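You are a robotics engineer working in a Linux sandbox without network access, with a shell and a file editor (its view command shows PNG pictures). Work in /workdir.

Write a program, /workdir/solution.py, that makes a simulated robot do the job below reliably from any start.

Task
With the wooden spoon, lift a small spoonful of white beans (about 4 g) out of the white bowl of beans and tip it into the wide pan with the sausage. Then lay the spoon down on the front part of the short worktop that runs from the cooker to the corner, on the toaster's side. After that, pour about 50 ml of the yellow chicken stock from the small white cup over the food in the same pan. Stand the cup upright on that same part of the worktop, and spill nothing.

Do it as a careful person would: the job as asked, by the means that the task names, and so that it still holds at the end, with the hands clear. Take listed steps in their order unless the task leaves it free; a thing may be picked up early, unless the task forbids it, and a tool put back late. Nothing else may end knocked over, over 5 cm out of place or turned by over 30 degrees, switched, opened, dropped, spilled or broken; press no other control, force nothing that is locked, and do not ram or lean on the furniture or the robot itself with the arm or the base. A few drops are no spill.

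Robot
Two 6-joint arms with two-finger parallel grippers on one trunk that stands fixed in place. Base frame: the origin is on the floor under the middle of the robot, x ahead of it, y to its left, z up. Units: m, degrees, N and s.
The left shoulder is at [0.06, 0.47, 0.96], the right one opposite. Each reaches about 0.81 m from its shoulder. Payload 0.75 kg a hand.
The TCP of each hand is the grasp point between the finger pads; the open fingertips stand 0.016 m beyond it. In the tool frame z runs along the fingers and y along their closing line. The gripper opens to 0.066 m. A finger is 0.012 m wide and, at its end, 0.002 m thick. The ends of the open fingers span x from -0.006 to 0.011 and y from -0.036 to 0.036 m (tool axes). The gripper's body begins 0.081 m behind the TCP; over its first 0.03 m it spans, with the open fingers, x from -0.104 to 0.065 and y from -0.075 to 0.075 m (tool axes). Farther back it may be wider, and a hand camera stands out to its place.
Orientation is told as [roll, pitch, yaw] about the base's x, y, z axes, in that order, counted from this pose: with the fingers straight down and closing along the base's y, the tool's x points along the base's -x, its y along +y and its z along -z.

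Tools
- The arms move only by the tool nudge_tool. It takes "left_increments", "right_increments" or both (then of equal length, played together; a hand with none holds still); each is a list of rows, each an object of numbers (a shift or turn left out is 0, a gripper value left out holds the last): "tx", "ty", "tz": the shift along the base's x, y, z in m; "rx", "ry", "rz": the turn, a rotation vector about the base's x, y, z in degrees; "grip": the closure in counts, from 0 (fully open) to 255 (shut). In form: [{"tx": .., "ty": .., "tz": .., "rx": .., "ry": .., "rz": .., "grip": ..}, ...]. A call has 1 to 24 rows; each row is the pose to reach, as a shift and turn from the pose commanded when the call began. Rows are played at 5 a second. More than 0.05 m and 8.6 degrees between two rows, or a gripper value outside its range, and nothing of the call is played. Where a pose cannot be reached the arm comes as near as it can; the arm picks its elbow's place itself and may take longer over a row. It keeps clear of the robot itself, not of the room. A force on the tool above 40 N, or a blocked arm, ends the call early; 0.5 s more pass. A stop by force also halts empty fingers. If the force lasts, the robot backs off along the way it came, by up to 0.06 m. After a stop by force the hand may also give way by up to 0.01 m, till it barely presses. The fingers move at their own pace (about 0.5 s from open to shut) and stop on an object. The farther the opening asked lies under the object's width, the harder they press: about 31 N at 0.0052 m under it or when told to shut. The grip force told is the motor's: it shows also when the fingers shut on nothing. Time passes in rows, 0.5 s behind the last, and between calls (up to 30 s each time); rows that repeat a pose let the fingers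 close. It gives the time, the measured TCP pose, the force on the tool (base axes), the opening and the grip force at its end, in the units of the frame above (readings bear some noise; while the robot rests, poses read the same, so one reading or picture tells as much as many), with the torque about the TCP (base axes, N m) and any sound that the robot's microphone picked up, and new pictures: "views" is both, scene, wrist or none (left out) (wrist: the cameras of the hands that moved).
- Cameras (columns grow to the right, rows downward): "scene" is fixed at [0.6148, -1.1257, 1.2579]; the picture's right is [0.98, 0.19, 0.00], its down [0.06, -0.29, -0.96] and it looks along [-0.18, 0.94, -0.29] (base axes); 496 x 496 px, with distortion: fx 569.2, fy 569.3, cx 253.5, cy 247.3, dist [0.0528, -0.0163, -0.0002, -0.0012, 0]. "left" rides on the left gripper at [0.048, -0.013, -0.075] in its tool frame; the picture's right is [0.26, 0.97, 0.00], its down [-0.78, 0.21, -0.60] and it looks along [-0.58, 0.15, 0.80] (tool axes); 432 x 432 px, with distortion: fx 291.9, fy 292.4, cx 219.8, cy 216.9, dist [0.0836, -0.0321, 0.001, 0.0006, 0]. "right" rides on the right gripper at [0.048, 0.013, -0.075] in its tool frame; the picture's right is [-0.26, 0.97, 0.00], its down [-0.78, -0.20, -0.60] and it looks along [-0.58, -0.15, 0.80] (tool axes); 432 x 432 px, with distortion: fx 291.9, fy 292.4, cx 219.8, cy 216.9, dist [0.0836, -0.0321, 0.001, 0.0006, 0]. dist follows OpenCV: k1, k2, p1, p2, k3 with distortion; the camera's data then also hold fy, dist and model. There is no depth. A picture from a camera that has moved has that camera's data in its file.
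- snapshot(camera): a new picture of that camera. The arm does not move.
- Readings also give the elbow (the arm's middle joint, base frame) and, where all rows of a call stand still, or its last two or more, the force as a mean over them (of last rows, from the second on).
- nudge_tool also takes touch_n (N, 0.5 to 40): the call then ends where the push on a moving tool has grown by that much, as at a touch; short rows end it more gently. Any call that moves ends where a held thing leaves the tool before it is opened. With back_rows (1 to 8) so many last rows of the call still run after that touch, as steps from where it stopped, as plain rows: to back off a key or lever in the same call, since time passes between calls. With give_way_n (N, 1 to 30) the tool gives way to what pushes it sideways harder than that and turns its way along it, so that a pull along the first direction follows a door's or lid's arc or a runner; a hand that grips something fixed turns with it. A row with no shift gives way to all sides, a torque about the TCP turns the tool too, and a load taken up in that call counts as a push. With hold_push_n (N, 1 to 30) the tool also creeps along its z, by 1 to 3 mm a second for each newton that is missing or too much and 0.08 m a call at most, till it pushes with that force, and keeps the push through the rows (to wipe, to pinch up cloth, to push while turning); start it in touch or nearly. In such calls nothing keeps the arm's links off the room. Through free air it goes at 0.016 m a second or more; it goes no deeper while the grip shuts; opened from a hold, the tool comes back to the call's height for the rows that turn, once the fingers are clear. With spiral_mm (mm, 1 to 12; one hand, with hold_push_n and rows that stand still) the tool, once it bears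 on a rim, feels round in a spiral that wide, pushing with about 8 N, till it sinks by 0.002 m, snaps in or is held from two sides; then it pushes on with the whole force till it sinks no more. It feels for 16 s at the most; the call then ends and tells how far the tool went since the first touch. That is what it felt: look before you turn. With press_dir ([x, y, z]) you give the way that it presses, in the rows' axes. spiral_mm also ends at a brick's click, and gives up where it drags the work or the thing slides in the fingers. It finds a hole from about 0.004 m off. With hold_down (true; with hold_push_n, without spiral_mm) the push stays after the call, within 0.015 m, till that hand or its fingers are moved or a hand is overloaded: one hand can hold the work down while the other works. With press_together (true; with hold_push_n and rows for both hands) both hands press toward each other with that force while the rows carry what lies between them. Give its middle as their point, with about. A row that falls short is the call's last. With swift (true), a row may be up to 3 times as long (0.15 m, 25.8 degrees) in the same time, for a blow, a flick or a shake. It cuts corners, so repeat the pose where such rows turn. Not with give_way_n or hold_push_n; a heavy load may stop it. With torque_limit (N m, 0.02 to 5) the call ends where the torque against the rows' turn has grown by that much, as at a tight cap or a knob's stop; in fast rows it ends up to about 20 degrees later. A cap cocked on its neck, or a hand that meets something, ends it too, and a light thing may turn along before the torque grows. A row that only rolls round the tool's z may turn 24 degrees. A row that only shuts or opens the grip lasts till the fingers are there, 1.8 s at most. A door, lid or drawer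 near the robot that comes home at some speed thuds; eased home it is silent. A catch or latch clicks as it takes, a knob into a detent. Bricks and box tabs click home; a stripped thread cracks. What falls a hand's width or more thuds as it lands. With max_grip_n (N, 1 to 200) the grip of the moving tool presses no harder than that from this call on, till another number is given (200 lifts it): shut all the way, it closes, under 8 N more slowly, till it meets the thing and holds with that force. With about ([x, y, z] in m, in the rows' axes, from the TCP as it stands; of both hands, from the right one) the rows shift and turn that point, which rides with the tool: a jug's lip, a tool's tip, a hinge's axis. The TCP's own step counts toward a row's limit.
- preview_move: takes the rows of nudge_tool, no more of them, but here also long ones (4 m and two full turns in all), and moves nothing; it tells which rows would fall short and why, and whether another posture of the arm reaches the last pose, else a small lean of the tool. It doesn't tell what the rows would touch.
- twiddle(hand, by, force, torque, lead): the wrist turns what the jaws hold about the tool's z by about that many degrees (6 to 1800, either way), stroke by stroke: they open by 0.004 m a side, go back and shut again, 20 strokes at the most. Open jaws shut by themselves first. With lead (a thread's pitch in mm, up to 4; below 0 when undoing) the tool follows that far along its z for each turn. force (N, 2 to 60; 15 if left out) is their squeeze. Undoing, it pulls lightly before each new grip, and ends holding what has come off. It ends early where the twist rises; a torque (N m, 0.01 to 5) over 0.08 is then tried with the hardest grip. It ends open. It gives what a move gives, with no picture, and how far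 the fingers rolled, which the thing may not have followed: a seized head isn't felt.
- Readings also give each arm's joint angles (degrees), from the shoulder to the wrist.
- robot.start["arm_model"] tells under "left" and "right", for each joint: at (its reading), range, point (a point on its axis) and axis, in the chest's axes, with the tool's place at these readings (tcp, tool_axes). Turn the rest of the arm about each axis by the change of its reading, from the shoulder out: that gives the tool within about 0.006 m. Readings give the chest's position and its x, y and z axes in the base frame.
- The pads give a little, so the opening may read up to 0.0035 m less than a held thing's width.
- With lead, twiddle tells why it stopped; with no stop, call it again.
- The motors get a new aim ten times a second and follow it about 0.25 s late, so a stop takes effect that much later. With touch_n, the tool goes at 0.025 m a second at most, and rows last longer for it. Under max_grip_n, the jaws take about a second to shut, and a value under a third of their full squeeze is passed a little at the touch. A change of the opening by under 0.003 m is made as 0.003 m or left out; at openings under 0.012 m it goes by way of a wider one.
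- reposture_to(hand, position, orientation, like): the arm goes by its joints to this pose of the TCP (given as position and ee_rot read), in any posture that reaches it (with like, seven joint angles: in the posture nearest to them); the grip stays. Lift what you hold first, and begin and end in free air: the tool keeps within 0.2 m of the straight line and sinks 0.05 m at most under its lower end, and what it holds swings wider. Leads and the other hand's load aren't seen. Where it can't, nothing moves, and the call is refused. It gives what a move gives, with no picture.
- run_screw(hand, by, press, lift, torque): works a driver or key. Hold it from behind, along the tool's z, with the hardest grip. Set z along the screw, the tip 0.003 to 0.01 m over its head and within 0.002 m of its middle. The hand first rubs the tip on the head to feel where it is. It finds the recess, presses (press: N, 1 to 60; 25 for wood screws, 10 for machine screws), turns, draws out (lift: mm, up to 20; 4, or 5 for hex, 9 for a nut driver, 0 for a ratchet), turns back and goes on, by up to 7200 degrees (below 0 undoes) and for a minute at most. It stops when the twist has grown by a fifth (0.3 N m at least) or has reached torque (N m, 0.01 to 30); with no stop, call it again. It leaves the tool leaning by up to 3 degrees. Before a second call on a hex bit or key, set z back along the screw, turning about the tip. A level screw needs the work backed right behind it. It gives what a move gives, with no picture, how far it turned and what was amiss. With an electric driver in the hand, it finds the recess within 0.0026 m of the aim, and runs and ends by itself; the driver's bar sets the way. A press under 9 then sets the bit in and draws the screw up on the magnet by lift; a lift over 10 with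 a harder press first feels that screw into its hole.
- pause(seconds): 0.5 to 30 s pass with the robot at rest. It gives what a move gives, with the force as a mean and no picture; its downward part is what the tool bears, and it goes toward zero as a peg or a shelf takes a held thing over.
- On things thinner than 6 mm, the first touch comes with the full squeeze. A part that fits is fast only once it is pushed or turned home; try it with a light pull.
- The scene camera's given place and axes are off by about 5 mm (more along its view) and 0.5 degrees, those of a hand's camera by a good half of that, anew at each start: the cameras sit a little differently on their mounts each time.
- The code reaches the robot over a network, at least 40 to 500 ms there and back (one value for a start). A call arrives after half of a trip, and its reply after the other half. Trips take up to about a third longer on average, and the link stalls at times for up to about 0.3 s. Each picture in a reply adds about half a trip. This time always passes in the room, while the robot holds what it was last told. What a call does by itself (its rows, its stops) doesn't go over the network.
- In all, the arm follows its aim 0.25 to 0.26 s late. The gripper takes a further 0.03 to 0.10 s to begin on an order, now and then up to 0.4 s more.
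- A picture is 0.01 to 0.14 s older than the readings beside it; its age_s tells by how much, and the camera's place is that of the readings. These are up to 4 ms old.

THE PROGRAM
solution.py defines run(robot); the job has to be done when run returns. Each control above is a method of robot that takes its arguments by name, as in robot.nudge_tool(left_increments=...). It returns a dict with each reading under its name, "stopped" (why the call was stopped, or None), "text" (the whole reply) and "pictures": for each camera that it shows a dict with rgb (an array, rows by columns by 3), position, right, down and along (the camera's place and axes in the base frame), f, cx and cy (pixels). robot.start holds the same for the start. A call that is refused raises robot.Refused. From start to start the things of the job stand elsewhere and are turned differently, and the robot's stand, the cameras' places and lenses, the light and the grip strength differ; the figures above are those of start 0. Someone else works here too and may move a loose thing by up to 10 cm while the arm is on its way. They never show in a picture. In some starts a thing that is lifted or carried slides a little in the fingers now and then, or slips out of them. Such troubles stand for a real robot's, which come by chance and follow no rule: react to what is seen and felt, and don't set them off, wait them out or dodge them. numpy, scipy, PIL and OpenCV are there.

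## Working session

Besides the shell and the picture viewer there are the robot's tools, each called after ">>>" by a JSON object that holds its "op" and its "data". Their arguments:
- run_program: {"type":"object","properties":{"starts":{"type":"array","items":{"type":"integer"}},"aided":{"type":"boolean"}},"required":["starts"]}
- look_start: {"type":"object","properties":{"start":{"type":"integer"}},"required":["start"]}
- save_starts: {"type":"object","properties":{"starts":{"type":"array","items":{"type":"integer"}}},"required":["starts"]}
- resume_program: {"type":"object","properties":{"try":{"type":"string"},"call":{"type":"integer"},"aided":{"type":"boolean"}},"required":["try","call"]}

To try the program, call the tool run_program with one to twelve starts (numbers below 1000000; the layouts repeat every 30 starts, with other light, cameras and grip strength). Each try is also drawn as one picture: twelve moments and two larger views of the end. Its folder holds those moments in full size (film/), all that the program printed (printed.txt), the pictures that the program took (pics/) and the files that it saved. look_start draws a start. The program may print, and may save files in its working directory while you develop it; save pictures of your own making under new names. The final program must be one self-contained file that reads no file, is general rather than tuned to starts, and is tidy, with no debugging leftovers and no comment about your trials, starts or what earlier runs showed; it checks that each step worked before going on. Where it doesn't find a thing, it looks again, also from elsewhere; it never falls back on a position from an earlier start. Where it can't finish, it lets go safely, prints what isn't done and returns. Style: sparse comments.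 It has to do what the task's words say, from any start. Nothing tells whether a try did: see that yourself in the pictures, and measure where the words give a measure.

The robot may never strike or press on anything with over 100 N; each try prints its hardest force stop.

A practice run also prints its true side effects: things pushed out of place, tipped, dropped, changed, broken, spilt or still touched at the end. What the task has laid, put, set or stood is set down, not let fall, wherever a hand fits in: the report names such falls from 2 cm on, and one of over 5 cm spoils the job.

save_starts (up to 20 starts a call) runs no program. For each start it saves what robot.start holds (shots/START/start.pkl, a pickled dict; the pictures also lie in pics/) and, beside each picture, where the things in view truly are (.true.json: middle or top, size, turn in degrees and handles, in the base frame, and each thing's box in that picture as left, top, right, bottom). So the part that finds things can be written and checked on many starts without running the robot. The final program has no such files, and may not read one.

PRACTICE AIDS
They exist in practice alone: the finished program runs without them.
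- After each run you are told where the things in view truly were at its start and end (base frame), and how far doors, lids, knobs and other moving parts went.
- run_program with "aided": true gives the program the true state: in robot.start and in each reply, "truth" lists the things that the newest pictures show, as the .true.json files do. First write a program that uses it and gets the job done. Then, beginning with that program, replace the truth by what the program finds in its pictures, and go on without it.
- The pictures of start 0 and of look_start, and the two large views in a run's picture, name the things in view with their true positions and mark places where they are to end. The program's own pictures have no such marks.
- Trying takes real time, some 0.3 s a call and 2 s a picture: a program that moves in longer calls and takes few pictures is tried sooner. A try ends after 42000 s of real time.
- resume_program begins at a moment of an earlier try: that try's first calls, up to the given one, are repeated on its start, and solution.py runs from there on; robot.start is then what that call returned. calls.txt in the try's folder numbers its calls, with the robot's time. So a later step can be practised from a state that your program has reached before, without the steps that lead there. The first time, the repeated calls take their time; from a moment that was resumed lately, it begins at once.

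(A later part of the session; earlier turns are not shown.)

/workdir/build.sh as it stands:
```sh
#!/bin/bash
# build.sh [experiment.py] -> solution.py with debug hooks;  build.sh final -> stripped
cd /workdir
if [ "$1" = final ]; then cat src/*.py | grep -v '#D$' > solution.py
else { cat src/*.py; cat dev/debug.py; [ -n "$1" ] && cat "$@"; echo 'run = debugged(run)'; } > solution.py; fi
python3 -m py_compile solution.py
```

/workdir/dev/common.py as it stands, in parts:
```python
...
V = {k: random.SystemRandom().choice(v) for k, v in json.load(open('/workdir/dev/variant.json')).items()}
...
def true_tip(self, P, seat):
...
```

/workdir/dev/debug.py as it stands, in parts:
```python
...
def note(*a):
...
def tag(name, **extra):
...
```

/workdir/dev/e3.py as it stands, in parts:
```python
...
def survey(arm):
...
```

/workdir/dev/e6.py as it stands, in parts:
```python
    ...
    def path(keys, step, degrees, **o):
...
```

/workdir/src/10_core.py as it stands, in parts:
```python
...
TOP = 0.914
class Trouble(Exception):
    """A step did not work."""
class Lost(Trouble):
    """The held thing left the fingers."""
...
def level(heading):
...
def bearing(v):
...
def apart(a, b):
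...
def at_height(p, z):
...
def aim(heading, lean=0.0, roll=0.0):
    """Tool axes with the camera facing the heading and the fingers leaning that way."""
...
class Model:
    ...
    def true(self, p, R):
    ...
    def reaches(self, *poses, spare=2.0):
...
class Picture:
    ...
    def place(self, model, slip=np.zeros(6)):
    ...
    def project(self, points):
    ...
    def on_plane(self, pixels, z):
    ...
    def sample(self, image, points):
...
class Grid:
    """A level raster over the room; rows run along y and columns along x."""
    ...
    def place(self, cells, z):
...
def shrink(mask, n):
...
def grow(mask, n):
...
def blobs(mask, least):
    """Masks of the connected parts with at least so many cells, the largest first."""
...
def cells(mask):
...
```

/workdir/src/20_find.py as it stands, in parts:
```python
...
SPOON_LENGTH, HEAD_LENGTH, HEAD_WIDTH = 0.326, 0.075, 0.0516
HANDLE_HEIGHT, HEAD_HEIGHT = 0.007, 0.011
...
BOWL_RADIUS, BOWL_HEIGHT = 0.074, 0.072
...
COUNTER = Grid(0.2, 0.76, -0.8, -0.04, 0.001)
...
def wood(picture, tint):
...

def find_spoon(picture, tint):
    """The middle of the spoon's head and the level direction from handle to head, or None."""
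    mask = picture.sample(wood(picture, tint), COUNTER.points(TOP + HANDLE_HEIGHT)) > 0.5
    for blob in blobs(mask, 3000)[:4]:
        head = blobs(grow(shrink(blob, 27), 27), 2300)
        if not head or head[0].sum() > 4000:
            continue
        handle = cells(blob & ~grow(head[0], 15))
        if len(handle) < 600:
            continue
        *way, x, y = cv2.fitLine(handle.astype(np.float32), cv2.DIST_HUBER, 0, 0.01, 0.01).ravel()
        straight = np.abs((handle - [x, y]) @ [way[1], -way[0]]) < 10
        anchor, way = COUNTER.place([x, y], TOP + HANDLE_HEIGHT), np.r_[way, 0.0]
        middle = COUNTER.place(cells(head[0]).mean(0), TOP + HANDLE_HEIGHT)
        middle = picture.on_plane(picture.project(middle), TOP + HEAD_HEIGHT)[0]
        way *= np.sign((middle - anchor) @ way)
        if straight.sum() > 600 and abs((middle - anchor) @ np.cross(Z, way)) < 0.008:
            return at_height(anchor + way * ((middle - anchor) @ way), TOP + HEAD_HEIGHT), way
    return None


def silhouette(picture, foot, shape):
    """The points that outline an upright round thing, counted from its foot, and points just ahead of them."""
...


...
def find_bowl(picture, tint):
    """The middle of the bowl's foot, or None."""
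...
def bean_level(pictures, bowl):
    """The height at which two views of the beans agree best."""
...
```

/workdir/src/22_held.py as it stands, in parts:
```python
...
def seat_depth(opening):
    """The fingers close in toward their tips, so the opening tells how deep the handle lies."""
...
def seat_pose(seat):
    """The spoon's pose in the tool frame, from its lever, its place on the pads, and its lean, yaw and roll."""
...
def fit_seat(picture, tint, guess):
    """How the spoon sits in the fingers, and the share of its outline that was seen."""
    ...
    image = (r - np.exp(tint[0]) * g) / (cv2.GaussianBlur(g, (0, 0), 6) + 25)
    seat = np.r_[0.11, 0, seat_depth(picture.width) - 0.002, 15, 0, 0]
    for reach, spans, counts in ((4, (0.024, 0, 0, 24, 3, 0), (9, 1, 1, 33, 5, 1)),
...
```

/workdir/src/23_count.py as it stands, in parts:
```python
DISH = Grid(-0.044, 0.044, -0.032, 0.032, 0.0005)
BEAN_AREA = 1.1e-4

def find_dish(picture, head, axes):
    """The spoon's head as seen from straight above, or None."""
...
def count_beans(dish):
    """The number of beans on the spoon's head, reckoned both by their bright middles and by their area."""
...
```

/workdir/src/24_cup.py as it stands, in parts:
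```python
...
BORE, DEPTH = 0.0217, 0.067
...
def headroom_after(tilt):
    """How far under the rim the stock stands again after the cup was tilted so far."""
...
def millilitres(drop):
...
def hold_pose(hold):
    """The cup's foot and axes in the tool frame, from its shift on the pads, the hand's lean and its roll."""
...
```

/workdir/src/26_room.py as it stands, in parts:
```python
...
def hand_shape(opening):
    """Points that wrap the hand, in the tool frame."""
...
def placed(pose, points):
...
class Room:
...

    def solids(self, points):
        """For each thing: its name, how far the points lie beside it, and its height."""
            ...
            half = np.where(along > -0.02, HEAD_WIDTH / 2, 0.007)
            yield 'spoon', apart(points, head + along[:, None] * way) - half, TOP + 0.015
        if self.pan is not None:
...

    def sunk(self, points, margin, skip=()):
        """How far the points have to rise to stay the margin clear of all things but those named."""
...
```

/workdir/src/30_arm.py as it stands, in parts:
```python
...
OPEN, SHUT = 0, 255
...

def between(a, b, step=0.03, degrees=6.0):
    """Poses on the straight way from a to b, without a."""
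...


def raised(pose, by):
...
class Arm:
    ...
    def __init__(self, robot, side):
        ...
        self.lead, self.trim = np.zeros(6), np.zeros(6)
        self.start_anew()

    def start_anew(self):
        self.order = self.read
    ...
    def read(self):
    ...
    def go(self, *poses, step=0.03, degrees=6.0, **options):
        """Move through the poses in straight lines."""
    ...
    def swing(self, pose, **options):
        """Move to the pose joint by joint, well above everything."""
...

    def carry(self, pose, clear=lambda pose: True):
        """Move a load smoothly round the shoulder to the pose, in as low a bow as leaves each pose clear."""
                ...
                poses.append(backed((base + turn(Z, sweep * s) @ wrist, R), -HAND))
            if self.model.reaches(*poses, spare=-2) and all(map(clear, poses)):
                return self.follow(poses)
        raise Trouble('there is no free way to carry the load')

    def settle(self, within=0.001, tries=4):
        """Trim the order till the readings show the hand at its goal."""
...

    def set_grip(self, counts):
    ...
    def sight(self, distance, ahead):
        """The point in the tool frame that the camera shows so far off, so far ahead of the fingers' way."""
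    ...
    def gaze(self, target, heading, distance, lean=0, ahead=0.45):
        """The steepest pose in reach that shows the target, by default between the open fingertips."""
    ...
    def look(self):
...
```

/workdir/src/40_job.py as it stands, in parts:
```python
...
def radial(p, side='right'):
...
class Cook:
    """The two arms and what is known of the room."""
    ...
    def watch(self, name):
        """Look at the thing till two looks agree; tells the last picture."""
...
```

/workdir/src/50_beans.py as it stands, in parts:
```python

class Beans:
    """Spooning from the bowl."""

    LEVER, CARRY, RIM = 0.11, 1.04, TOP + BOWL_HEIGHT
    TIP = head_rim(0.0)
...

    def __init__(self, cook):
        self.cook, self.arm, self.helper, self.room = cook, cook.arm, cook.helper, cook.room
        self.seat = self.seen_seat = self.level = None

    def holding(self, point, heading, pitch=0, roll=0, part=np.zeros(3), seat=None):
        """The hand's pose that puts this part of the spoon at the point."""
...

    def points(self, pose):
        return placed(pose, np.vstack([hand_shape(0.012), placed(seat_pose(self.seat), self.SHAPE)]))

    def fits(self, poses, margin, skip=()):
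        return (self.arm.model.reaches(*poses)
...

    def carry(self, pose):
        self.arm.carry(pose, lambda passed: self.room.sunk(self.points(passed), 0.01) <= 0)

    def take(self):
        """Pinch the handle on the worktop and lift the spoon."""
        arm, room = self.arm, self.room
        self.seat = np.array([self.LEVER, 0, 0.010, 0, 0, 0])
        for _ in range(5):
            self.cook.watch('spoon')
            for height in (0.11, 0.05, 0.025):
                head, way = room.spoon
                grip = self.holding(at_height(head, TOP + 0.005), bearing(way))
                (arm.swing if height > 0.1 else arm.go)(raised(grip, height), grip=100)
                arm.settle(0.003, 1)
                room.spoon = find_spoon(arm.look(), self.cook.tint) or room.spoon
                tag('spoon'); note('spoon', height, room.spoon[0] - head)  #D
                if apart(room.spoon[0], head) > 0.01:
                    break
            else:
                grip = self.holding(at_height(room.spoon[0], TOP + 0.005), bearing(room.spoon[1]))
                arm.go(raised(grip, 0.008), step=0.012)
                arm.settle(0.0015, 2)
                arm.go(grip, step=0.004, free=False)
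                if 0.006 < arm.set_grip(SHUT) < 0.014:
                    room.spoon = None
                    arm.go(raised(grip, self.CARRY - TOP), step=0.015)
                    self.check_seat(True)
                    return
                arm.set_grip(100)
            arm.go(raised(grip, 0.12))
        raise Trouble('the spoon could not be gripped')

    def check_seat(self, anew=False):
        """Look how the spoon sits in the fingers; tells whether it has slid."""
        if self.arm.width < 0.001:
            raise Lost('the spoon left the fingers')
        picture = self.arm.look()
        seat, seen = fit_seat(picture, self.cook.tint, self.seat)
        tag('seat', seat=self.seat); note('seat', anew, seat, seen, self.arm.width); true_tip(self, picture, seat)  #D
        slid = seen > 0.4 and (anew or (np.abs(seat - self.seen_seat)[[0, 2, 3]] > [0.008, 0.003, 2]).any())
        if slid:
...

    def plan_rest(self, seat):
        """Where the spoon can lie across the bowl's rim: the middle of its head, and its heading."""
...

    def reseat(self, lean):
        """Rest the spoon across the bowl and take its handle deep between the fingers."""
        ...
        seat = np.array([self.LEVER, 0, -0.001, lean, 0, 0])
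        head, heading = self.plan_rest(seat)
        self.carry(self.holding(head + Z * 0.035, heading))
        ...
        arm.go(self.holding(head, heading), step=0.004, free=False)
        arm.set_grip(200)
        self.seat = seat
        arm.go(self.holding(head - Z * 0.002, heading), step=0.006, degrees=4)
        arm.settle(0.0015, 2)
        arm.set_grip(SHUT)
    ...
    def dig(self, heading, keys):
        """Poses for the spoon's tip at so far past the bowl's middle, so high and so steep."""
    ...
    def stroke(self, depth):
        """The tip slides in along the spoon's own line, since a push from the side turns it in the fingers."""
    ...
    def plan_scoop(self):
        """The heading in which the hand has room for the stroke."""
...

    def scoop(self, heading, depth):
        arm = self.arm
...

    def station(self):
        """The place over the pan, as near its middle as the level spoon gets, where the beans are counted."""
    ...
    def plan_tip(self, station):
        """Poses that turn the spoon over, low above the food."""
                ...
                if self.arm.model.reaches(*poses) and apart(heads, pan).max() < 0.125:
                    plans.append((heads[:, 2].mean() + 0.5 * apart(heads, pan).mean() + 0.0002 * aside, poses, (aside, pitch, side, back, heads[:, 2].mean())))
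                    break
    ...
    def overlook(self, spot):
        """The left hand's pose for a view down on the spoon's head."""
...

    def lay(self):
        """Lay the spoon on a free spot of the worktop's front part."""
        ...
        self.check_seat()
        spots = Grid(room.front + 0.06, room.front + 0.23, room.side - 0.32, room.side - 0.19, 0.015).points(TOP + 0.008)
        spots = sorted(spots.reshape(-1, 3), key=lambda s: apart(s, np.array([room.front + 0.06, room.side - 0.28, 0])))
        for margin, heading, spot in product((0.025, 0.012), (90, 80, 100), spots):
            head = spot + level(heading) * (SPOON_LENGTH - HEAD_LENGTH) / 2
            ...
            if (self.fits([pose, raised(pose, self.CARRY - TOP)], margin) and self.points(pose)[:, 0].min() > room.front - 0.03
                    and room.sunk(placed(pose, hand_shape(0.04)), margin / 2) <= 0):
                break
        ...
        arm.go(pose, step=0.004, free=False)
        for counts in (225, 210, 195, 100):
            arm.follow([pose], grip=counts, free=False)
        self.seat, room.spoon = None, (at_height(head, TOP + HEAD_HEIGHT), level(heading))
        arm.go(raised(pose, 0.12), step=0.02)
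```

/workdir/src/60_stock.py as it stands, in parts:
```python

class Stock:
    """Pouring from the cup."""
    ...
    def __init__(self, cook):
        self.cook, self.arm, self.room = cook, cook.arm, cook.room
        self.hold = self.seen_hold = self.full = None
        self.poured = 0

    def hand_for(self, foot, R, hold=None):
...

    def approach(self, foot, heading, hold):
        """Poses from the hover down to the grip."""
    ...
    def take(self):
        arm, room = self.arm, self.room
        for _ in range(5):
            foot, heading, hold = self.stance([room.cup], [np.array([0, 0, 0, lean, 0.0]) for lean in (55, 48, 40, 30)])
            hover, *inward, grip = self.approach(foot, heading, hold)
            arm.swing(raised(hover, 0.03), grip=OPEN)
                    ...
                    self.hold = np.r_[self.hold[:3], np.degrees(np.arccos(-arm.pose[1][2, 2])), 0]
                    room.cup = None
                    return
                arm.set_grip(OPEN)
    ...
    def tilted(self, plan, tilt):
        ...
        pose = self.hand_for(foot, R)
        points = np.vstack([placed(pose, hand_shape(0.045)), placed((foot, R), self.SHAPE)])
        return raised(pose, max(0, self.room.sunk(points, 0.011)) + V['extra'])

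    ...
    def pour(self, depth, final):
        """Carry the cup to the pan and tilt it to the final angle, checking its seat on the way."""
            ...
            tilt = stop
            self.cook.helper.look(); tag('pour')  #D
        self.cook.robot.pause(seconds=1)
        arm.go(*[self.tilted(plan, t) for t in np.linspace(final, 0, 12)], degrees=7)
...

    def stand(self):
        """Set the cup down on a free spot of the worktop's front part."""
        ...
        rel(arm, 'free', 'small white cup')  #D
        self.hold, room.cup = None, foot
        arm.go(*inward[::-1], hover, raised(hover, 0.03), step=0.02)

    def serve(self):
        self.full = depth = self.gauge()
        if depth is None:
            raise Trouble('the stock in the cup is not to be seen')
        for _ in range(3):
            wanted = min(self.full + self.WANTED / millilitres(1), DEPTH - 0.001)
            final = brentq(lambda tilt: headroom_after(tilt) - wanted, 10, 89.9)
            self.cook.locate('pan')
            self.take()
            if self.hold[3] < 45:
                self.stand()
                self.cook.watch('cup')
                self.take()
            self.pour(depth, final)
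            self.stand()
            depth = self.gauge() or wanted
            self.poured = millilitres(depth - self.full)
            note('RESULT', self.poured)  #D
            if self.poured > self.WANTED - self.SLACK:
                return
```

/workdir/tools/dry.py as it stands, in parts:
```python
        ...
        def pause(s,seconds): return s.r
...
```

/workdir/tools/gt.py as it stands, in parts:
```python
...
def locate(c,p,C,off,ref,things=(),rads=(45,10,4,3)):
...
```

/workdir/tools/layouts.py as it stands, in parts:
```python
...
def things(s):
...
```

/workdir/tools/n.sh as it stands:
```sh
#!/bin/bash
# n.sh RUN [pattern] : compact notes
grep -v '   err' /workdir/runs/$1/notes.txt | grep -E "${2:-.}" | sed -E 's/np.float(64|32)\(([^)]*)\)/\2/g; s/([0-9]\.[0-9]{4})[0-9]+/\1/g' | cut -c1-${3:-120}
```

```bash
cd /workdir && cp -r src src_bak_023 && python3 - <<'EOF'
import re
def sub(path, old, new):
    s=open(path).read(); assert s.count(old)==1,(path,old,s.count(old)); open(path,'w').write(s.replace(old,new))
def between(path, a, b, new):
    s=open(path).read(); i=s.index(a); j=s.index(b,i) if b else len(s); open(path,'w').write(s[:i]+new+s[j:])

between('src/20_find.py','def find_spoon(','def silhouette(','''def find_spoon(picture, tint):
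    """The middle of the spoon's head and the level way from handle to head, on the worktop or the bowl, or None."""
    for rest in (TOP, TOP + BOWL_HEIGHT):
        z = rest + HANDLE_HEIGHT
        for blob in blobs(picture.sample(wood(picture, tint), COUNTER.points(z)) > 0.5, 3000)[:4]:
            head = blobs(grow(shrink(blob, 27), 27), 2300)
            if not head or head[0].sum() > 4000:
                continue
            handle = cells(blob & ~grow(head[0], 15))
            if len(handle) < 600:
                continue
            *way, x, y = cv2.fitLine(handle.astype(np.float32), cv2.DIST_HUBER, 0, 0.01, 0.01).ravel()
            straight = np.abs((handle - [x, y]) @ [way[1], -way[0]]) < 10
            anchor, way = COUNTER.place([x, y], z), np.r_[way, 0.0]
            middle = picture.on_plane(picture.project(COUNTER.place(cells(head[0]).mean(0), z)), rest + HEAD_HEIGHT)[0]
            way *= np.sign((middle - anchor) @ way)
            if straight.sum() > 600 and abs((middle - anchor) @ np.cross(Z, way)) < 0.008:
                return at_height(anchor + way * ((middle - anchor) @ way), rest + HEAD_HEIGHT), way
    return None


''')
sub('src/26_room.py',"- half, TOP + 0.015","- half, head[2] + 0.004")
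sub('src/22_held.py',"seat = np.r_[0.11, 0, seat_depth(picture.width) - 0.002, 15, 0, 0]","seat = np.r_[guess[0], 0, seat_depth(picture.width) - 0.002, 15, 0, guess[5]]")
sub('src/23_count.py',"BEAN_AREA = 1.1e-4","BEAN_AREA = 1.15e-4")

B='src/50_beans.py'
between(B,'    LEVER, CARRY','    TIP =','''    WANTED = 4  # a bean weighs a gram
    LEVER, CARRY, RIM = 0.11, 1.04, TOP + BOWL_HEIGHT
''')
sub(B,"        self.seat = self.seen_seat = self.level = None\n","        self.seat = self.seen_seat = self.level = self.lean = None\n        self.load = 0\n")
between(B,'    def carry(self, pose):','    def plan_rest(','''    def carry(self, pose):
        """Carry the spoon to the pose, no nearer to anything than at the two ends."""
        def clear(passed, margin):
            return self.room.sunk(self.points(passed), margin) <= 0

        margin = next((m for m in (0.01, 0.005, 0) if clear(self.arm.goal, m + 0.001) and clear(pose, m + 0.001)), -0.01)
        self.arm.carry(pose, lambda passed: clear(passed, margin))

    def gauge(self):
        """Find the bowl and how high the beans lie in it."""
        arm, room = self.arm, self.room
        for aside in (55, -40, 30):
            first = self.cook.watch('bowl')
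            arm.swing(arm.gaze(room.bowl + Z * 0.05, radial(room.bowl) + aside, 0.2, -3))
            self.level = bean_level([first, arm.look()], room.bowl)
            if self.level is not None:
                return
        raise Trouble('the beans are not to be seen')

    def plan_pinch(self):
        """The seat and the opening with which the fingers have room round the lying handle."""
        head, way = self.room.spoon
        skip = ['spoon', 'bowl'] if head[2] > self.RIM else ['spoon']
        seats = [np.array([lever, 0, 0.01, 0, 0, roll]) for lever in np.arange(0.07, 0.175, 0.01) for roll in range(-30, 31, 10)]
        seats.sort(key=lambda seat: abs(seat[0] - self.LEVER) + abs(seat[5]) / 450)
        for margin, tried in ((0.012, 5), (0.006, 25), (0.002, None)):
            for seat, opening in product(seats[:tried], (0.04, 0.024)):
                grip = self.holding(head - Z * 0.006, bearing(way), seat=seat)
                if (self.room.sunk(placed(grip, hand_shape(opening)), margin, skip) <= 0
                        and self.arm.model.reaches(grip, raised(grip, 0.11), spare=0)):
                    note('pinch', margin, seat, opening)  #D
                    return seat, opening
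        raise Trouble('there is no room for the fingers at the spoon')

    def close_in(self):
        """Bring the open fingers round the handle, looking on the way; tells whether the spoon stayed put."""
        arm, room = self.arm, self.room
        self.seat, opening = self.plan_pinch()
        for height in (0.11, 0.07, 0.025):
            head, way = room.spoon
            if height < 0.07 and opening < 0.04:
                arm.set_grip(counts_for(opening))
            pose = self.holding(head + Z * (height - 0.006), bearing(way))
            arm.swing(pose, grip=counts_for(0.04)) if height > 0.1 else arm.go(pose)
            arm.settle(0.003, 1)
            found = find_spoon(arm.look(), self.cook.tint)
            tag('spoon'); note('spoon', height, found and found[0] - head)  #D
            room.spoon = found or room.spoon
            if np.linalg.norm(room.spoon[0] - head) > 0.01 or (found is None and height > 0.1):
                return False
        grip = self.holding(room.spoon[0] - Z * 0.006, bearing(room.spoon[1]))
        arm.go(raised(grip, 0.008), step=0.012)
        arm.settle(0.0015, 2)
        arm.go(grip, step=0.004, free=False)
        return True

    def take(self):
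        """Pinch the lying handle and lift the spoon."""
        arm, room = self.arm, self.room
        for _ in range(5):
            self.cook.watch('spoon')
            if self.close_in():
                opening = arm.width
                if 0.006 < arm.set_grip(SHUT) < 0.014:
                    (p, R), across, room.spoon = raised(arm.goal, 0.01), np.cross(Z, room.spoon[1]), None
                    arm.holds = self
                    free = ((p + across * d, R) for d in (0, 0.01, -0.01, 0.02, -0.02))
                    p, R = next((pose for pose in free if self.fits([pose], 0.008)), (p, R))
                    arm.go((p, R), (at_height(p, self.CARRY + 0.015), R), step=0.015)
                    self.check_seat(True)
                    return
                arm.set_grip(counts_for(opening))
            arm.rise()
        raise Trouble('the spoon could not be gripped')

    def check_seat(self, anew=False):
        """Look how the spoon sits in the fingers; tells whether it has slid."""
        if self.arm.width < 0.001:
            raise Lost('the spoon left the fingers')
        self.picture = self.arm.look()
        seat, seen = fit_seat(self.picture, self.cook.tint, self.seat)
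        tag('seat', seat=self.seat, bowl=self.room.bowl, pan=self.room.pan, at=traceback.extract_stack()[-2].name); note('seat', anew, seat, seen, self.arm.width); true_tip(self, self.picture, seat)  #D
        slid = seen > 0.4 and (anew or (np.abs(seat - self.seen_seat)[[0, 2, 3]] > [0.008, 0.003, 2]).any())
        if slid:
            self.seat = self.seen_seat = np.r_[seat[0], 0, seat[2:5], self.seat[5]]
        elif anew:
            self.seen_seat = self.seat
        return slid

    def sits_well(self):
        lever, _, depth, lean, _, roll = self.seat
        return (self.arm.width > 0.0045 and depth < 0.005 and roll == 0
                and abs(lever - self.LEVER) < 0.015 and abs(lean - self.lean) < 7)

    def sight_bowl(self):
        """Look at the bowl past the spoon's handle till two looks agree."""
        arm, room = self.arm, self.room
        for distance in (0.26, 0.28, 0.3, 0.26, 0.3):
            views = (aim(heading, lean) for lean in range(5, 50, 5) for heading in (75, 60, 45, 90, 20))
            poses = ((room.bowl + Z * BOWL_HEIGHT - R @ arm.sight(distance, 0.2), R) for R in views)
            self.carry(next((pose for pose in poses if self.fits([pose], 0.012)), arm.goal))
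            last, found = room.bowl, find_bowl(arm.look(), self.cook.tint)
            tag('bowl', bowl=room.bowl); note('bowl', distance, found)  #D
            if found is not None:
                room.bowl = found
                if apart(found, last) < 0.005:
                    room.bowl = last
                    return
        raise Trouble('the bowl is not to be seen')

''')
between(B,'    def reseat(self, lean):','        head, heading = self.plan_rest','''    def reseat(self):
        """Rest the spoon across the bowl and take its handle deep between the fingers."""
        arm = self.arm
        self.sight_bowl()
        seat = np.array([self.LEVER, 0, 0.0, self.lean, 0, 0])
''')
sub(B,"        arm.set_grip(200)\n","        arm.set_grip(200)\n        if abs(self.seat[0] - self.LEVER) > 0.015 or self.seat[5]:\n            arm.set_grip(175)\n")
between(B,'    def scoop(self','    def station(','''    def hover(self):
        """Bring the level spoon over the bowl; tells the heading for the work there."""
        heading = self.plan_scoop()
        self.carry(*self.dig(heading, [(0.04, self.CARRY - 0.01, 0)]))
        return heading

    def scoop(self, heading, depth):
        arm = self.arm
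        arm.go(*self.dig(heading, self.stroke(depth)[:1]), step=0.015, degrees=5)
        if self.check_seat():
            arm.go(*self.dig(heading, self.stroke(depth)[:1]))
        arm.settle(0.0015, 2)
        self.load = self.WANTED
        arm.go(*self.dig(heading, self.stroke(depth)[1:]), step=0.005, degrees=2.5, free=False)

    def shed(self, heading, pitch):
        """Rock and dip the spoon over the bowl, so that loose beans fall back."""
        self.check_seat()
        spot = at_height(self.room.bowl - level(heading) * 0.005, self.RIM + 0.022)
        self.arm.go(*(self.holding(spot, heading, 5, roll) for roll in (12, -12, 0)), step=0.012, degrees=6)
        self.arm.go(*self.dig(heading, [(0.02, self.RIM + 0.01, pitch / 2), (0.01, self.RIM - 0.006, pitch)]), step=0.01, degrees=3)
        self.cook.robot.pause(seconds=0.5)
        self.arm.go(*self.dig(heading, [(0.03, self.RIM + 0.02, 0), (0.04, self.CARRY, 0)]), step=0.012, degrees=5)

    def empty(self):
        """Let all beans on the spoon run back into the bowl."""
        if self.load:
            heading = self.hover()
            self.arm.go(*self.dig(heading, [(-0.015, self.level + 0.02, 50)]), step=0.015, degrees=4)
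            self.cook.robot.pause(seconds=0.5)
            self.arm.go(*self.dig(heading, [(0.04, self.CARRY, 0)]))
            self.load = 0

''')
sub(B,"    def lay(self):",'''    def count(self):
        """Hold the spoon over the pan and count its beans with the left hand's camera."""
        for aside in (0, 0.03, -0.03):
            spot = self.station()
            self.helper.swing(self.overlook(spot + X * aside))
            self.carry(self.holding(spot, radial(spot)))
            self.check_seat()
            at, axes = seat_pose(self.seat)
            dish = find_dish(self.helper.look(), placed(self.arm.pose, at), self.arm.pose[1] @ axes)
            tag('count', D=0.001, S=0, head=placed(self.arm.pose, at), R=self.arm.pose[1] @ axes, pan=self.room.pan)  #D
            if dish is not None:
                self.load = round(count_beans(dish))
                return
        raise Trouble('the beans on the spoon are not to be seen')

    def fill(self):
        """Spoon till the load is right: anew where it is too small, shedding beans where it is too large."""
        depth = 0.013
        for attempt in range(16):
            if not self.sits_well() and (self.load < self.WANTED or self.arm.width < 0.004):
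                self.empty()
                self.reseat()
            heading, scooped = self.hover(), self.load < self.WANTED
            if scooped:
                self.scoop(heading, depth)
                pitch = V['pitch']
            self.shed(heading, pitch)
            self.count()
            note('COUNT', scooped, round(depth * 1000), pitch, self.load)  #D
            if abs(self.load - self.WANTED) <= (attempt + 2) // 6:
                return
            pitch = min(pitch + V['more'], 46)
            if scooped and self.load < self.WANTED:
                depth = min(depth + 0.003, 0.03)
        raise Trouble('no spoonful of the right size could be had')

    def tip(self):
        for _ in range(3):
            start = self.arm.goal
            poses = self.plan_tip(self.station())
            self.arm.go(*poses, step=0.015, degrees=5)
            self.tipped = True
            self.cook.robot.pause(seconds=0.5)
            self.arm.go(*poses[::-1], start, degrees=8)
            self.count()
            if not self.load:
                return
        raise Trouble('beans stay on the spoon')

    def serve(self):
        """Bring a spoonful of beans from the bowl into the pan."""
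        if self.tipped:
            return
        self.gauge()
        self.lean, self.load = 20, 0
        self.take()
        self.fill()
        self.tip()

    def put_away(self):
        """Lay the spoon down, and look that it lies on the worktop's front part."""
        self.helper.go_home()
        for _ in range(3):
            if self.arm.holds is None:
                self.take()
            self.set_down()
            self.cook.locate('spoon')
            head, way = self.room.spoon
            note('LAID', head, way)  #D
            if head[2] < self.RIM and self.room.on_front(head + way * (HEAD_LENGTH - SPOON_LENGTH) / 2):
                return
        raise Trouble('the spoon does not lie in its place')

    def set_down(self):''')
sub(B,"        self.seat = self.seen_seat = self.level = self.lean = None\n        self.load = 0\n","        self.seat = self.seen_seat = self.level = self.lean = self.picture = None\n        self.load, self.tipped = 0, False\n")
sub(B,"        arm, room = self.arm, self.room\n        self.check_seat()\n        spots","        arm, room = self.arm, self.room\n        self.empty()\n        self.check_seat()\n        spots")
sub(B,"self.seat, room.spoon = None, (at_height","arm.holds, room.spoon = None, (at_height")
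sub(B,", poses, (aside, pitch, side, back, heads[:, 2].mean())))",", poses))\n                    plans[-1] += ((aside, pitch, side, back, heads[:, 2].mean()),)  #D")

A='src/30_arm.py'
sub(A,"def between(a, b,",'''def counts_for(opening):
    return round(SHUT * (1 - opening / 0.066))


def between(a, b,''')
sub(A,"        self.start_anew()\n\n    def start_anew","        self.home, self.holds = self.read, None\n        self.start_anew()\n\n    def start_anew")
sub(A,"    def settle(self,",'''    def rise(self):
        """Go straight up, over the things on the worktop."""
        p, R = self.goal
        self.go((at_height(p, max(p[2], TOP + 0.13)), R), step=0.02)

    def go_home(self):
        self.swing(self.model.true(*self.home))

    def settle(self,''')
sub('src/26_room.py',"    def solids(self",'''    def on_front(self, p):
        return 0.03 < p[0] - self.front < 0.3 and 0.03 < self.side - p[1] < 0.48

    def solids(self''')

S='src/60_stock.py'
sub(S,"                    room.cup = None\n","                    arm.holds, room.cup = self, None\n")
sub(S,"self.hold, room.cup = None, foot","arm.holds, room.cup = None, foot")
s=open(S).read().replace('self.stand()','self.set_down()').replace('def stand(self)','def set_down(self)'); open(S,'w').write(s)
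between(S,'    def serve(self):',None,'''    def serve(self):
        """Pour till the level in the cup, gauged while it stands, has dropped by the wanted amount."""
        for _ in range(4):
            depth = self.gauge()
            if depth is None:
                raise Trouble('the stock in the cup is not to be seen')
            self.full = self.full or depth
            note('RESULT', millilitres(depth - self.full))  #D
            if millilitres(depth - self.full) > self.WANTED - self.SLACK:
                return
            wanted = min(self.full + self.WANTED / millilitres(1), DEPTH - 0.001)
            self.cook.locate('pan')
            self.take()
            if self.hold[3] < 45:
                self.set_down()
                self.cook.watch('cup')
                self.take()
            self.pour(depth, brentq(lambda tilt: headroom_after(tilt) - wanted, 10, 89.9))
            self.set_down()
        raise Trouble('too little stock came out of the cup')

    def put_away(self):
        """Look that the cup stands on the worktop's front part."""
        for _ in range(3):
            self.cook.locate('cup')
            if self.room.on_front(self.room.cup):
                return
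            self.take()
            self.set_down()
        raise Trouble('the cup does not stand in its place')
''')
sub(S,"        self.poured = 0\n","")
open('src/70_run.py','w').write('''

def persist(arm, step):
    """Do the step, and begin it again where the thing has slipped out of the fingers."""
    for _ in range(4):
        try:
            return step()
        except Lost:
            note('LOST', traceback.format_exc()[-700:])  #D
            arm.holds = None
            arm.set_grip(OPEN if arm.width > 0.02 else counts_for(0.024))
            arm.rise()
    raise Trouble('it keeps slipping out of the fingers')


def run(robot):
    cook = Cook(robot)
    steps = ['tip the beans into the pan', 'lay the spoon down', 'pour the stock', 'stand the cup on the worktop']
    try:
        cook.survey()
        beans, broth = Beans(cook), Stock(cook)
        for step in (beans.serve, beans.put_away, broth.serve, broth.put_away):
            persist(cook.arm, step)
            steps.pop(0)
    except (Trouble, robot.Refused) as trouble:
        note(traceback.format_exc())  #D
        print(f'Not done: {", ".join(steps)} ({trouble}).')
    try:
        if cook.arm.holds:
            cook.arm.holds.set_down()
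        cook.arm.rise()
        cook.arm.go_home()
        cook.helper.go_home()
    except (Trouble, robot.Refused) as trouble:
        print(f'Not done: bring the hands clear ({trouble}).')
''')
EOF
cat > dev/variant.json <<'EOF'
{"extra":[0],"rate":[2.0],"pitch":[26],"more":[4]}
EOF
cat > tools/dry_stubs.py <<'EOF'
seq=[2,7,4,0,0,0]
G.update(true_tip=lambda *a:None, truth=lambda *a:{'centre':0}, rel=lambda *a,**k:None, find_spoon=lambda *a:W['spoon'], find_bowl=lambda *a:W['bowl'], find_dish=lambda *a:1, count_beans=lambda d,seq=seq:seq.pop(0))
EOF
./build.sh dev/common.py && time OMP_NUM_THREADS=1 python3 tools/dry.py 'range(30)' '[0,4]' 'pinch (0.006|0.002|.*0.024)'
```

```text
1 ok (0.074, ['persist', 'serve', 'set_down', 'carry'])  pinch 0.012 [0.11 0.   0.01 0.   0.   0.  ] 0.024
8,20.4 ok   pinch 0.012 [0.1  0.   0.01 0.   0.   0.  ] 0.024
19 ok  ['Not done: lay the spoon down, pour the stock, stand the cup on the worktop (there is no room for the spoon on the worktop).', 'Not done: bring the hands clear (there is no room for the spoon on the worktop).']
0.4,8.4,15.4,22.4 ok   pinch 0.012 [0.11 0.   0.01 0.   0.   0.  ] 0.024
1.4 ok (0.074, ['persist', 'serve', 'set_down', 'carry'])  pinch 0.006 [0.09 0.   0.01 0.   0.   0.  ] 0.024
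5.4,17.4 ok   pinch 0.006 [0.09 0.   0.01 0.   0.   0.  ] 0.024
10.4 ok (0.004, ['persist', 'serve', 'fill', 'reseat', 'go'])  pinch 0.006 [0.08 0.   0.01 0.   0.   0.  ] 0.024
11.4 ok   pinch 0.006 [ 0.11  0.    0.01  0.    0.   10.  ] 0.024
19.4 ok  ['Not done: lay the spoon down, pour the stock, stand the cup on the worktop (there is no room for the spoon on the worktop).', 'Not done: bring the hands clear (there is no room for the spoon on the worktop).'] pinch 0.012 [0.1  0.   0.01 0.   0.   0.  ] 0.024
25.4 ok   pinch 0.006 [0.14 0.   0.01 0.   0.   0.  ] 0.04
27.4 ok   pinch 0.006 [ 0.11  0.    0.01  0.    0.   10.  ] 0.04
29.4 ok (0.004, ['persist', 'serve', 'fill', 'reseat', 'go'])  pinch 0.006 [0.08 0.   0.01 0.   0.   0.  ] 0.04
60 runs 6 bad; rows 870.0 calls 166.0
real	0m53.396s
user	1m43.029s
sys	0m0.960s
```

```bash
cd /workdir && python3 tools/layouts.py | sed -n '1,30p' | cut -c1-130; python3 - <<'EOF'
import sys; sys.path.insert(0,'/workdir/tools')
from layouts import things
for k,t in things(19).items():
    c=t.get('centre') or t.get('top')
    if c and 0.2<c[0]<0.9 and -0.9<c[1]<-0.1: print(k,c,t.get('size'),t.get('yaw'))
EOF
```

```text
0 top [0.52, -0.39] cup [0.509, -0.331] bowl [0.532, -0.484] spoon [0.402, -0.352] pan [0.591 0.12 ] -154.0
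1 top [0, 0] cup [0.47, -0.23] bowl [0.483, -0.343] spoon [0.352, -0.352] pan [0.541 0.12 ] -154.0
2 top [0.47, -0.39] cup [0.493, -0.28] bowl [0.478, -0.553] spoon [0.352, -0.352] pan [0.541 0.12 ] -154.0
3 top [0.47, -0.39] cup [0.525, -0.265] bowl [0.478, -0.44] spoon [0.352, -0.352] pan [0.541 0.12 ] -154.0
4 top [0.47, -0.44] cup [0.499, -0.281] bowl [0.478, -0.49] spoon [0.352, -0.402] pan [0.466 0.018] -171.0
5 top [0.47, -0.39] cup [0.439, -0.333] bowl [0.478, -0.511] spoon [0.352, -0.352] pan [0.54 0.12] -154.0
6 top [0.47, -0.39] cup [0.496, -0.229] bowl [0.478, -0.44] spoon [0.352, -0.352] pan [0.334 0.061] 6.0
7 top [0.47, -0.39] cup [0.503, -0.285] bowl [0.48, -0.483] spoon [0.336, -0.402] pan [0.541 0.12 ] -154.0
8 top [0.47, -0.44] cup [0.451, -0.25] bowl [0.475, -0.406] spoon [0.352, -0.402] pan [0.518 0.063] -180.0
9 top [0.47, -0.39] cup [0.448, -0.324] bowl [0.479, -0.458] spoon [0.349, -0.423] pan [0.54 0.12] -154.0
10 top [0.57, -0.39] cup [0.596, -0.179] bowl [0.578, -0.44] spoon [0.452, -0.352] pan [0.582 0.059] -178.0
11 top [0.47, -0.39] cup [0.453, -0.183] bowl [0.478, -0.44] spoon [0.352, -0.352] pan [0.49  0.113] -178.0
12 top [0.47, -0.39] cup [0.503, -0.286] bowl [0.484, -0.482] spoon [0.352, -0.352] pan [0.541 0.12 ] -154.0
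13 top [0.47, -0.39] cup [0.513, -0.301] bowl [0.491, -0.474] spoon [0.352, -0.352] pan [0.541 0.12 ] -154.0
14 top [0.47, -0.44] cup [0.497, -0.352] bowl [0.473, -0.486] spoon [0.352, -0.402] pan [0.54 0.07] -154.0
15 top [0.47, -0.39] cup [0.463, -0.288] bowl [0.49, -0.455] spoon [0.35, -0.377] pan [0.63  0.038] -176.0
16 top [0, 0] cup [0.559, -0.294] bowl [0.544, -0.417] spoon [0.402, -0.352] pan [0.591 0.12 ] -154.0
17 top [0, 0] cup [0.518, -0.324] bowl [0.478, -0.44] spoon [0.352, -0.352] pan [0.379 0.107] 0.0
18 top [0.47, -0.39] cup [0.458, -0.288] bowl [0.479, -0.433] spoon [0.345, -0.419] pan [0.54 0.12] -154.0
19 top [0, 0] cup [0.526, -0.293] bowl [0.531, -0.427] spoon [0.402, -0.352] pan [0.569 0.095] 179.0
20 top [0.52, -0.39] cup [0.506, -0.285] bowl [0.532, -0.484] spoon [0.402, -0.352] pan [0.436 0.051] -1.0
21 top [0.47, -0.39] cup [0.474, -0.314] bowl [0.478, -0.44] spoon [0.352, -0.352] pan [0.34 0.05] 0.0
22 top [0.52, -0.39] cup [0.586, -0.278] bowl [0.528, -0.44] spoon [0.395, -0.295] pan [0.523 0.051] 178.0
23 top [0.52, -0.39] cup [0.535, -0.355] bowl [0.53, -0.519] spoon [0.402, -0.352] pan [0.591 0.12 ] -154.0
24 top [0.47, -0.39] cup [0.45, -0.225] bowl [0.488, -0.382] spoon [0.352, -0.352] pan [0.634 0.075] -171.0
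25 top [0.52, -0.39] cup [0.485, -0.277] bowl [0.539, -0.479] spoon [0.402, -0.352] pan [0.591 0.12 ] -154.0
26 top [0, 0] cup [0.478, -0.282] bowl [0.478, -0.44] spoon [0.352, -0.352] pan [0.493 0.037] -177.0
27 top [0.47, -0.39] cup [0.482, -0.266] bowl [0.482, -0.402] spoon [0.352, -0.352] pan [0.541 0.12 ] -154.0
28 top [0.47, -0.39] cup [0.521, -0.274] bowl [0.494, -0.445] spoon [0.353, -0.323] pan [0.456 0.077] 175.0
29 top [0.52, -0.39] cup [0.524, -0.166] bowl [0.528, -0.44] spoon [0.412, -0.369] pan [0.55  0.071] -178.0
wooden spoon [0.402, -0.352, 0.92] [0.326, 0.052, 0.014] 93.0
bean bowl [0.531, -0.427, 0.95] [0.148, 0.144, 0.073] 93.0
small white cup [0.526, -0.293, 0.95] [0.05, 0.049, 0.072] -100.0
```

>>> {"op": "look_start", "data": {"start": 19}}

```text
clock: 0.0
left_position: [0.3013, 0.4702, 1.1916]
left_ee_rot: [-0.1, 0.4, -0.1]
left_wrist_force: [-0.6, -0.6, 0.2]
left_torque: [-0.03, 0.05, -0.02]
left_width: 0.0659
left_finger_force: 0.0
left_joint angles: [-0.1, -16.7, 0.0, 81.7, 0.1, 115.5, -0.2]
left_elbow: [0.0309, 0.47, 1.2641]
right_position: [0.29, -0.3024, 1.194]
right_ee_rot: [-0.3, 0.3, -0.1]
right_wrist_force: [0.6, -0.8, -0.6]
right_torque: [-0.01, 0.03, 0.03]
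right_width: 0.0659
right_finger_force: 0.1
right_joint angles: [36.2, -8.4, 0.0, 73.1, -0.1, 115.7, 36.2]
right_elbow: [0.072, -0.461, 1.2648]
chest position: [-0.0001, 0.0, 0.96]
chest axes: [[1.0, -0.0002, 0.0], [0.0002, 1.0, 0.0], [0.0, 0.0, 1.0]]
pictures: runs/024_start19/pics/000_scene.png, runs/024_start19/pics/000_right.png, runs/024_start19/pics/000_left.png
```

View /workdir/runs/024_start19/pics/000_scene.png

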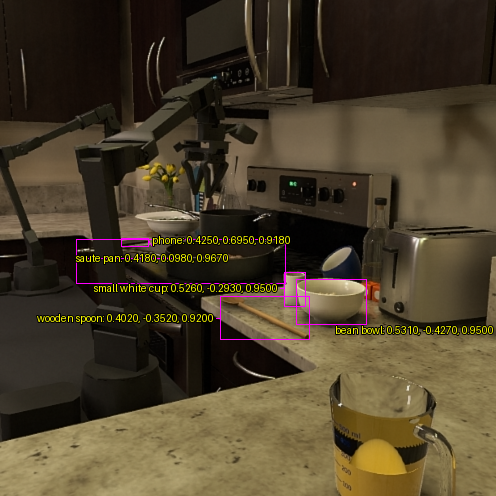

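```bash
cd /workdir && cat > tools/ed.py <<'EOF'
def sub(path, old, new):
    s=open(path).read(); assert s.count(old)==1,(path,old,s.count(old)); open(path,'w').write(s.replace(old,new))
def between(path, a, b, new):
    s=open(path).read(); i=s.index(a); j=s.index(b,i) if b else len(s); open(path,'w').write(s[:i]+new+s[j:])
import glob
C,F,H,N,U,R,A,J,B,S,M=[glob.glob(f'/workdir/src/{n}_*.py')[0] for n in (10,20,22,23,24,26,30,40,50,60,70)]
EOF
python3 - <<'EOF'
exec(open('/workdir/tools/ed.py').read())
between(B,'    def fits(self','    def gauge(','')
sub(B,'class Beans:','class Beans(Chore):')
sub(B,"        self.cook, self.arm, self.helper, self.room = cook, cook.arm, cook.helper, cook.room\n","        super().__init__(cook)\n")
open(J,'a').write('''

class Chore:
    """Work with a thing in the right hand; points(pose) wraps hand and thing."""

    def __init__(self, cook):
        self.cook, self.arm, self.helper, self.room = cook, cook.arm, cook.helper, cook.room

    def clear(self, pose, margin, skip=()):
        return self.room.sunk(self.points(pose), margin, skip) <= 0

    def fits(self, poses, margin, skip=()):
        return self.arm.model.reaches(*poses) and all(self.clear(pose, margin, skip) for pose in poses)

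    def carry(self, pose):
        """Carry the thing to the pose, no nearer to anything than at the two ends."""
        margin = next((m for m in (0.01, 0.005, 0) if all(self.clear(end, m + 0.001) for end in (self.arm.goal, pose))), -0.01)
        self.arm.carry(pose, lambda passed: self.clear(passed, margin))
''')
sub(A,"def carry(self, pose, clear=lambda pose: True):","def carry(self, pose, clear):")
sub(S,'class Stock:','class Stock(Chore):')
sub(S,"        self.cook, self.arm, self.room = cook, cook.arm, cook.room\n","        super().__init__(cook)\n")
sub(S,"    def approach(self",'''    def points(self, pose):
        return placed(pose, np.vstack([hand_shape(0.045), placed(hold_pose(self.hold), self.SHAPE)]))

    def approach(self''')
sub(S,"        points = np.vstack([placed(pose, hand_shape(0.045)), placed((foot, R), self.SHAPE)])\n","")
sub(S,"self.room.sunk(points, 0.011)","self.room.sunk(self.points(pose), 0.011)")
s=open(S).read().replace('        arm.carry(','        self.carry('); open(S,'w').write(s)
sub(B,"Grid(room.front + 0.06, room.front + 0.23,","Grid(room.front + 0.045, room.front + 0.23,")
sub(B,"product((0.025, 0.012), (90, 80, 100), spots)","product((0.025, 0.012, 0.005), (90, 80, 100), spots)")
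sub(B,"placed(pose, hand_shape(0.04)), margin / 2)","placed(pose, hand_shape(0.024)), margin / 2)")
sub(B,"(225, 210, 195, 100)","(225, 210, 195, counts_for(0.024))")
sub(S,"            self.cook.helper.look(); tag('pour')  #D\n","")
EOF
./build.sh dev/common.py && time OMP_NUM_THREADS=1 python3 tools/dry.py 'range(30)' '[0,1,2]'
```

```text
1.1,10.2 ok  ['Not done: tip the beans into the pan, lay the spoon down, pour the stock, stand the cup on the worktop (there is no room to spoon from the bowl).']
6.1,12.1,18.1,22.1,25.1 ok  ['Not done: lay the spoon down, pour the stock, stand the cup on the worktop (there is no room for the spoon on the worktop).', 'Not done: bring the hands clear (there is no room for the spoon on the worktop).']
3.2 ok  ['Not done: pour the stock, stand the cup on the worktop (there is no room for the hand at the cup).']
90 runs 8 bad; rows 850.0 calls 157.0
real	1m10.461s
user	2m17.499s
sys	0m0.852s
```

>>> {"op": "run_program", "data": {"starts": [34], "aided": true}}

```text
start 34: the program ran to its end; ended at 244 s after 166 calls; force stops 0; side effects: none; picture: runs/025_start34/film.png
truly, at the start (base frame, m): wooden spoon middle [0.352, -0.402, 0.92], turned 93.0 degrees; bean bowl middle [0.478, -0.49, 0.95], turned -90.0 degrees; saute pan middle [0.316, -0.006, 0.967], turned -171.0 degrees; short worktop top [0.47, -0.44, 0.914], turned -90.0 degrees; small white cup middle [0.499, -0.281, 0.95], turned -155.0 degrees; phone middle [0.375, 0.645, 0.918], turned -72.0 degrees; saucepan middle [0.626, 0.47, 0.992], turned 142.0 degrees; toaster cancel button middle [0.596, -0.518, 0.952], slid to -0.0 (shut 0.0, open 0.002)
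truly, at the end (base frame, m): wooden spoon middle [0.358, -0.382, 0.92], turned 91.0 degrees; bean bowl middle [0.478, -0.49, 0.95], turned -90.0 degrees; saute pan middle [0.316, -0.006, 0.967], turned -170.0 degrees; short worktop top [0.47, -0.44, 0.914], turned -90.0 degrees; small white cup middle [0.467, -0.306, 0.95], turned 171.0 degrees; phone middle [0.375, 0.645, 0.918], turned -72.0 degrees; saucepan middle [0.626, 0.47, 0.992], turned 142.0 degrees; toaster cancel button middle [0.596, -0.518, 0.952], slid to -0.0 (shut 0.0, open 0.002)
truly, parts that move: toaster cancel button slides from 0 (shut) to 2 (open) mm: -0 at the start, -0 to -0 on the way, -0 at the end; toaster browning dial turns from 0 (shut) to 250 (open) degrees: 100 at the start, 100 to 100 on the way, 100 at the end; gadget drawer slides from 0 (shut) to 380 (open) mm: 0 at the start, 0 to 0 on the way, 0 at the end; toaster lever slides from 0 (shut) to 76 (open) mm: -0 at the start, -0 to -0 on the way, -0 at the end; oven dial turns from 0 (shut) to 260 (open) degrees: 0 at the start, 0 to 0 on the way, 0 at the end; rear right ring knob turns from 0 (shut) to 165 (open) degrees: 0 at the start, 0 to 0 on the way, 0 at the end; front right ring knob turns from 0 (shut) to 165 (open) degrees: 0 at the start, 0 to 0 on the way, 0 at the end; oven light button slides from 0 (shut) to 2 (open) mm: -0 at the start, -0 to -0 on the way, -0 at the end
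```

```bash
cd /workdir && tools/n.sh 025_start34 'COUNT|beans|RESULT|GAUGE|PLAN|LOST|stopped|LAID|bowl 0|pinch|Trace|TIP ' 140; ls -la runs/025_start34
```

```text
[26] pinch 0.012 [0.11 0.   0.01 0.   0.   0.  ] 0.04
[39] bowl 0.26 [ 0.4776 -0.5028  0.914 ]
[68] beans 6 6.7
[68] COUNT True 13 26 6
[79] beans 4 3.1
[79] COUNT False 13 30 4
[79] TIP [0.0, 30.0, 1.0, 0.0, 0.99]
[85] beans 1 0.1
[85] TIP [0.0, 30.0, 1.0, 0.0, 0.99]
[91] beans 0 0.0
[106] LAID [ 0.362  -0.2665  0.925 ] [0.0011 1.     0.    ]
[112] GAUGE [0.0165, 0.0166]
[112] RESULT 0.0
[122] PLAN final 69.9922 off 0.0 heading -50.0 [1.012, 1.0, 0.985]
[156] GAUGE [0.0493, 0.0493]
[156] RESULT 48.5274
total 6940
drwxr-xr-x  4 agent agent    4096 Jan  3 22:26 .
drwxr-xr-x 49 agent agent    4096 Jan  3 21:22 ..
-rw-r--r--  1 agent agent    3492 Jan  1  1970 calls.txt
drwxr-xr-x  2 agent agent    4096 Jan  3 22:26 film
-rw-r--r--  1 agent agent 1118804 Jan  1  1970 film.png
-rw-r--r--  1 agent agent 5866401 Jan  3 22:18 log.pkl
-rw-r--r--  1 agent agent   13286 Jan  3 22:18 notes.txt
drwxr-xr-x  2 agent agent    4096 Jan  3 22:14 pics
-rw-r--r--  1 agent agent       0 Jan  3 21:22 printed.txt
-rw-r--r--  1 agent agent   77375 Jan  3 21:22 solution.py
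```

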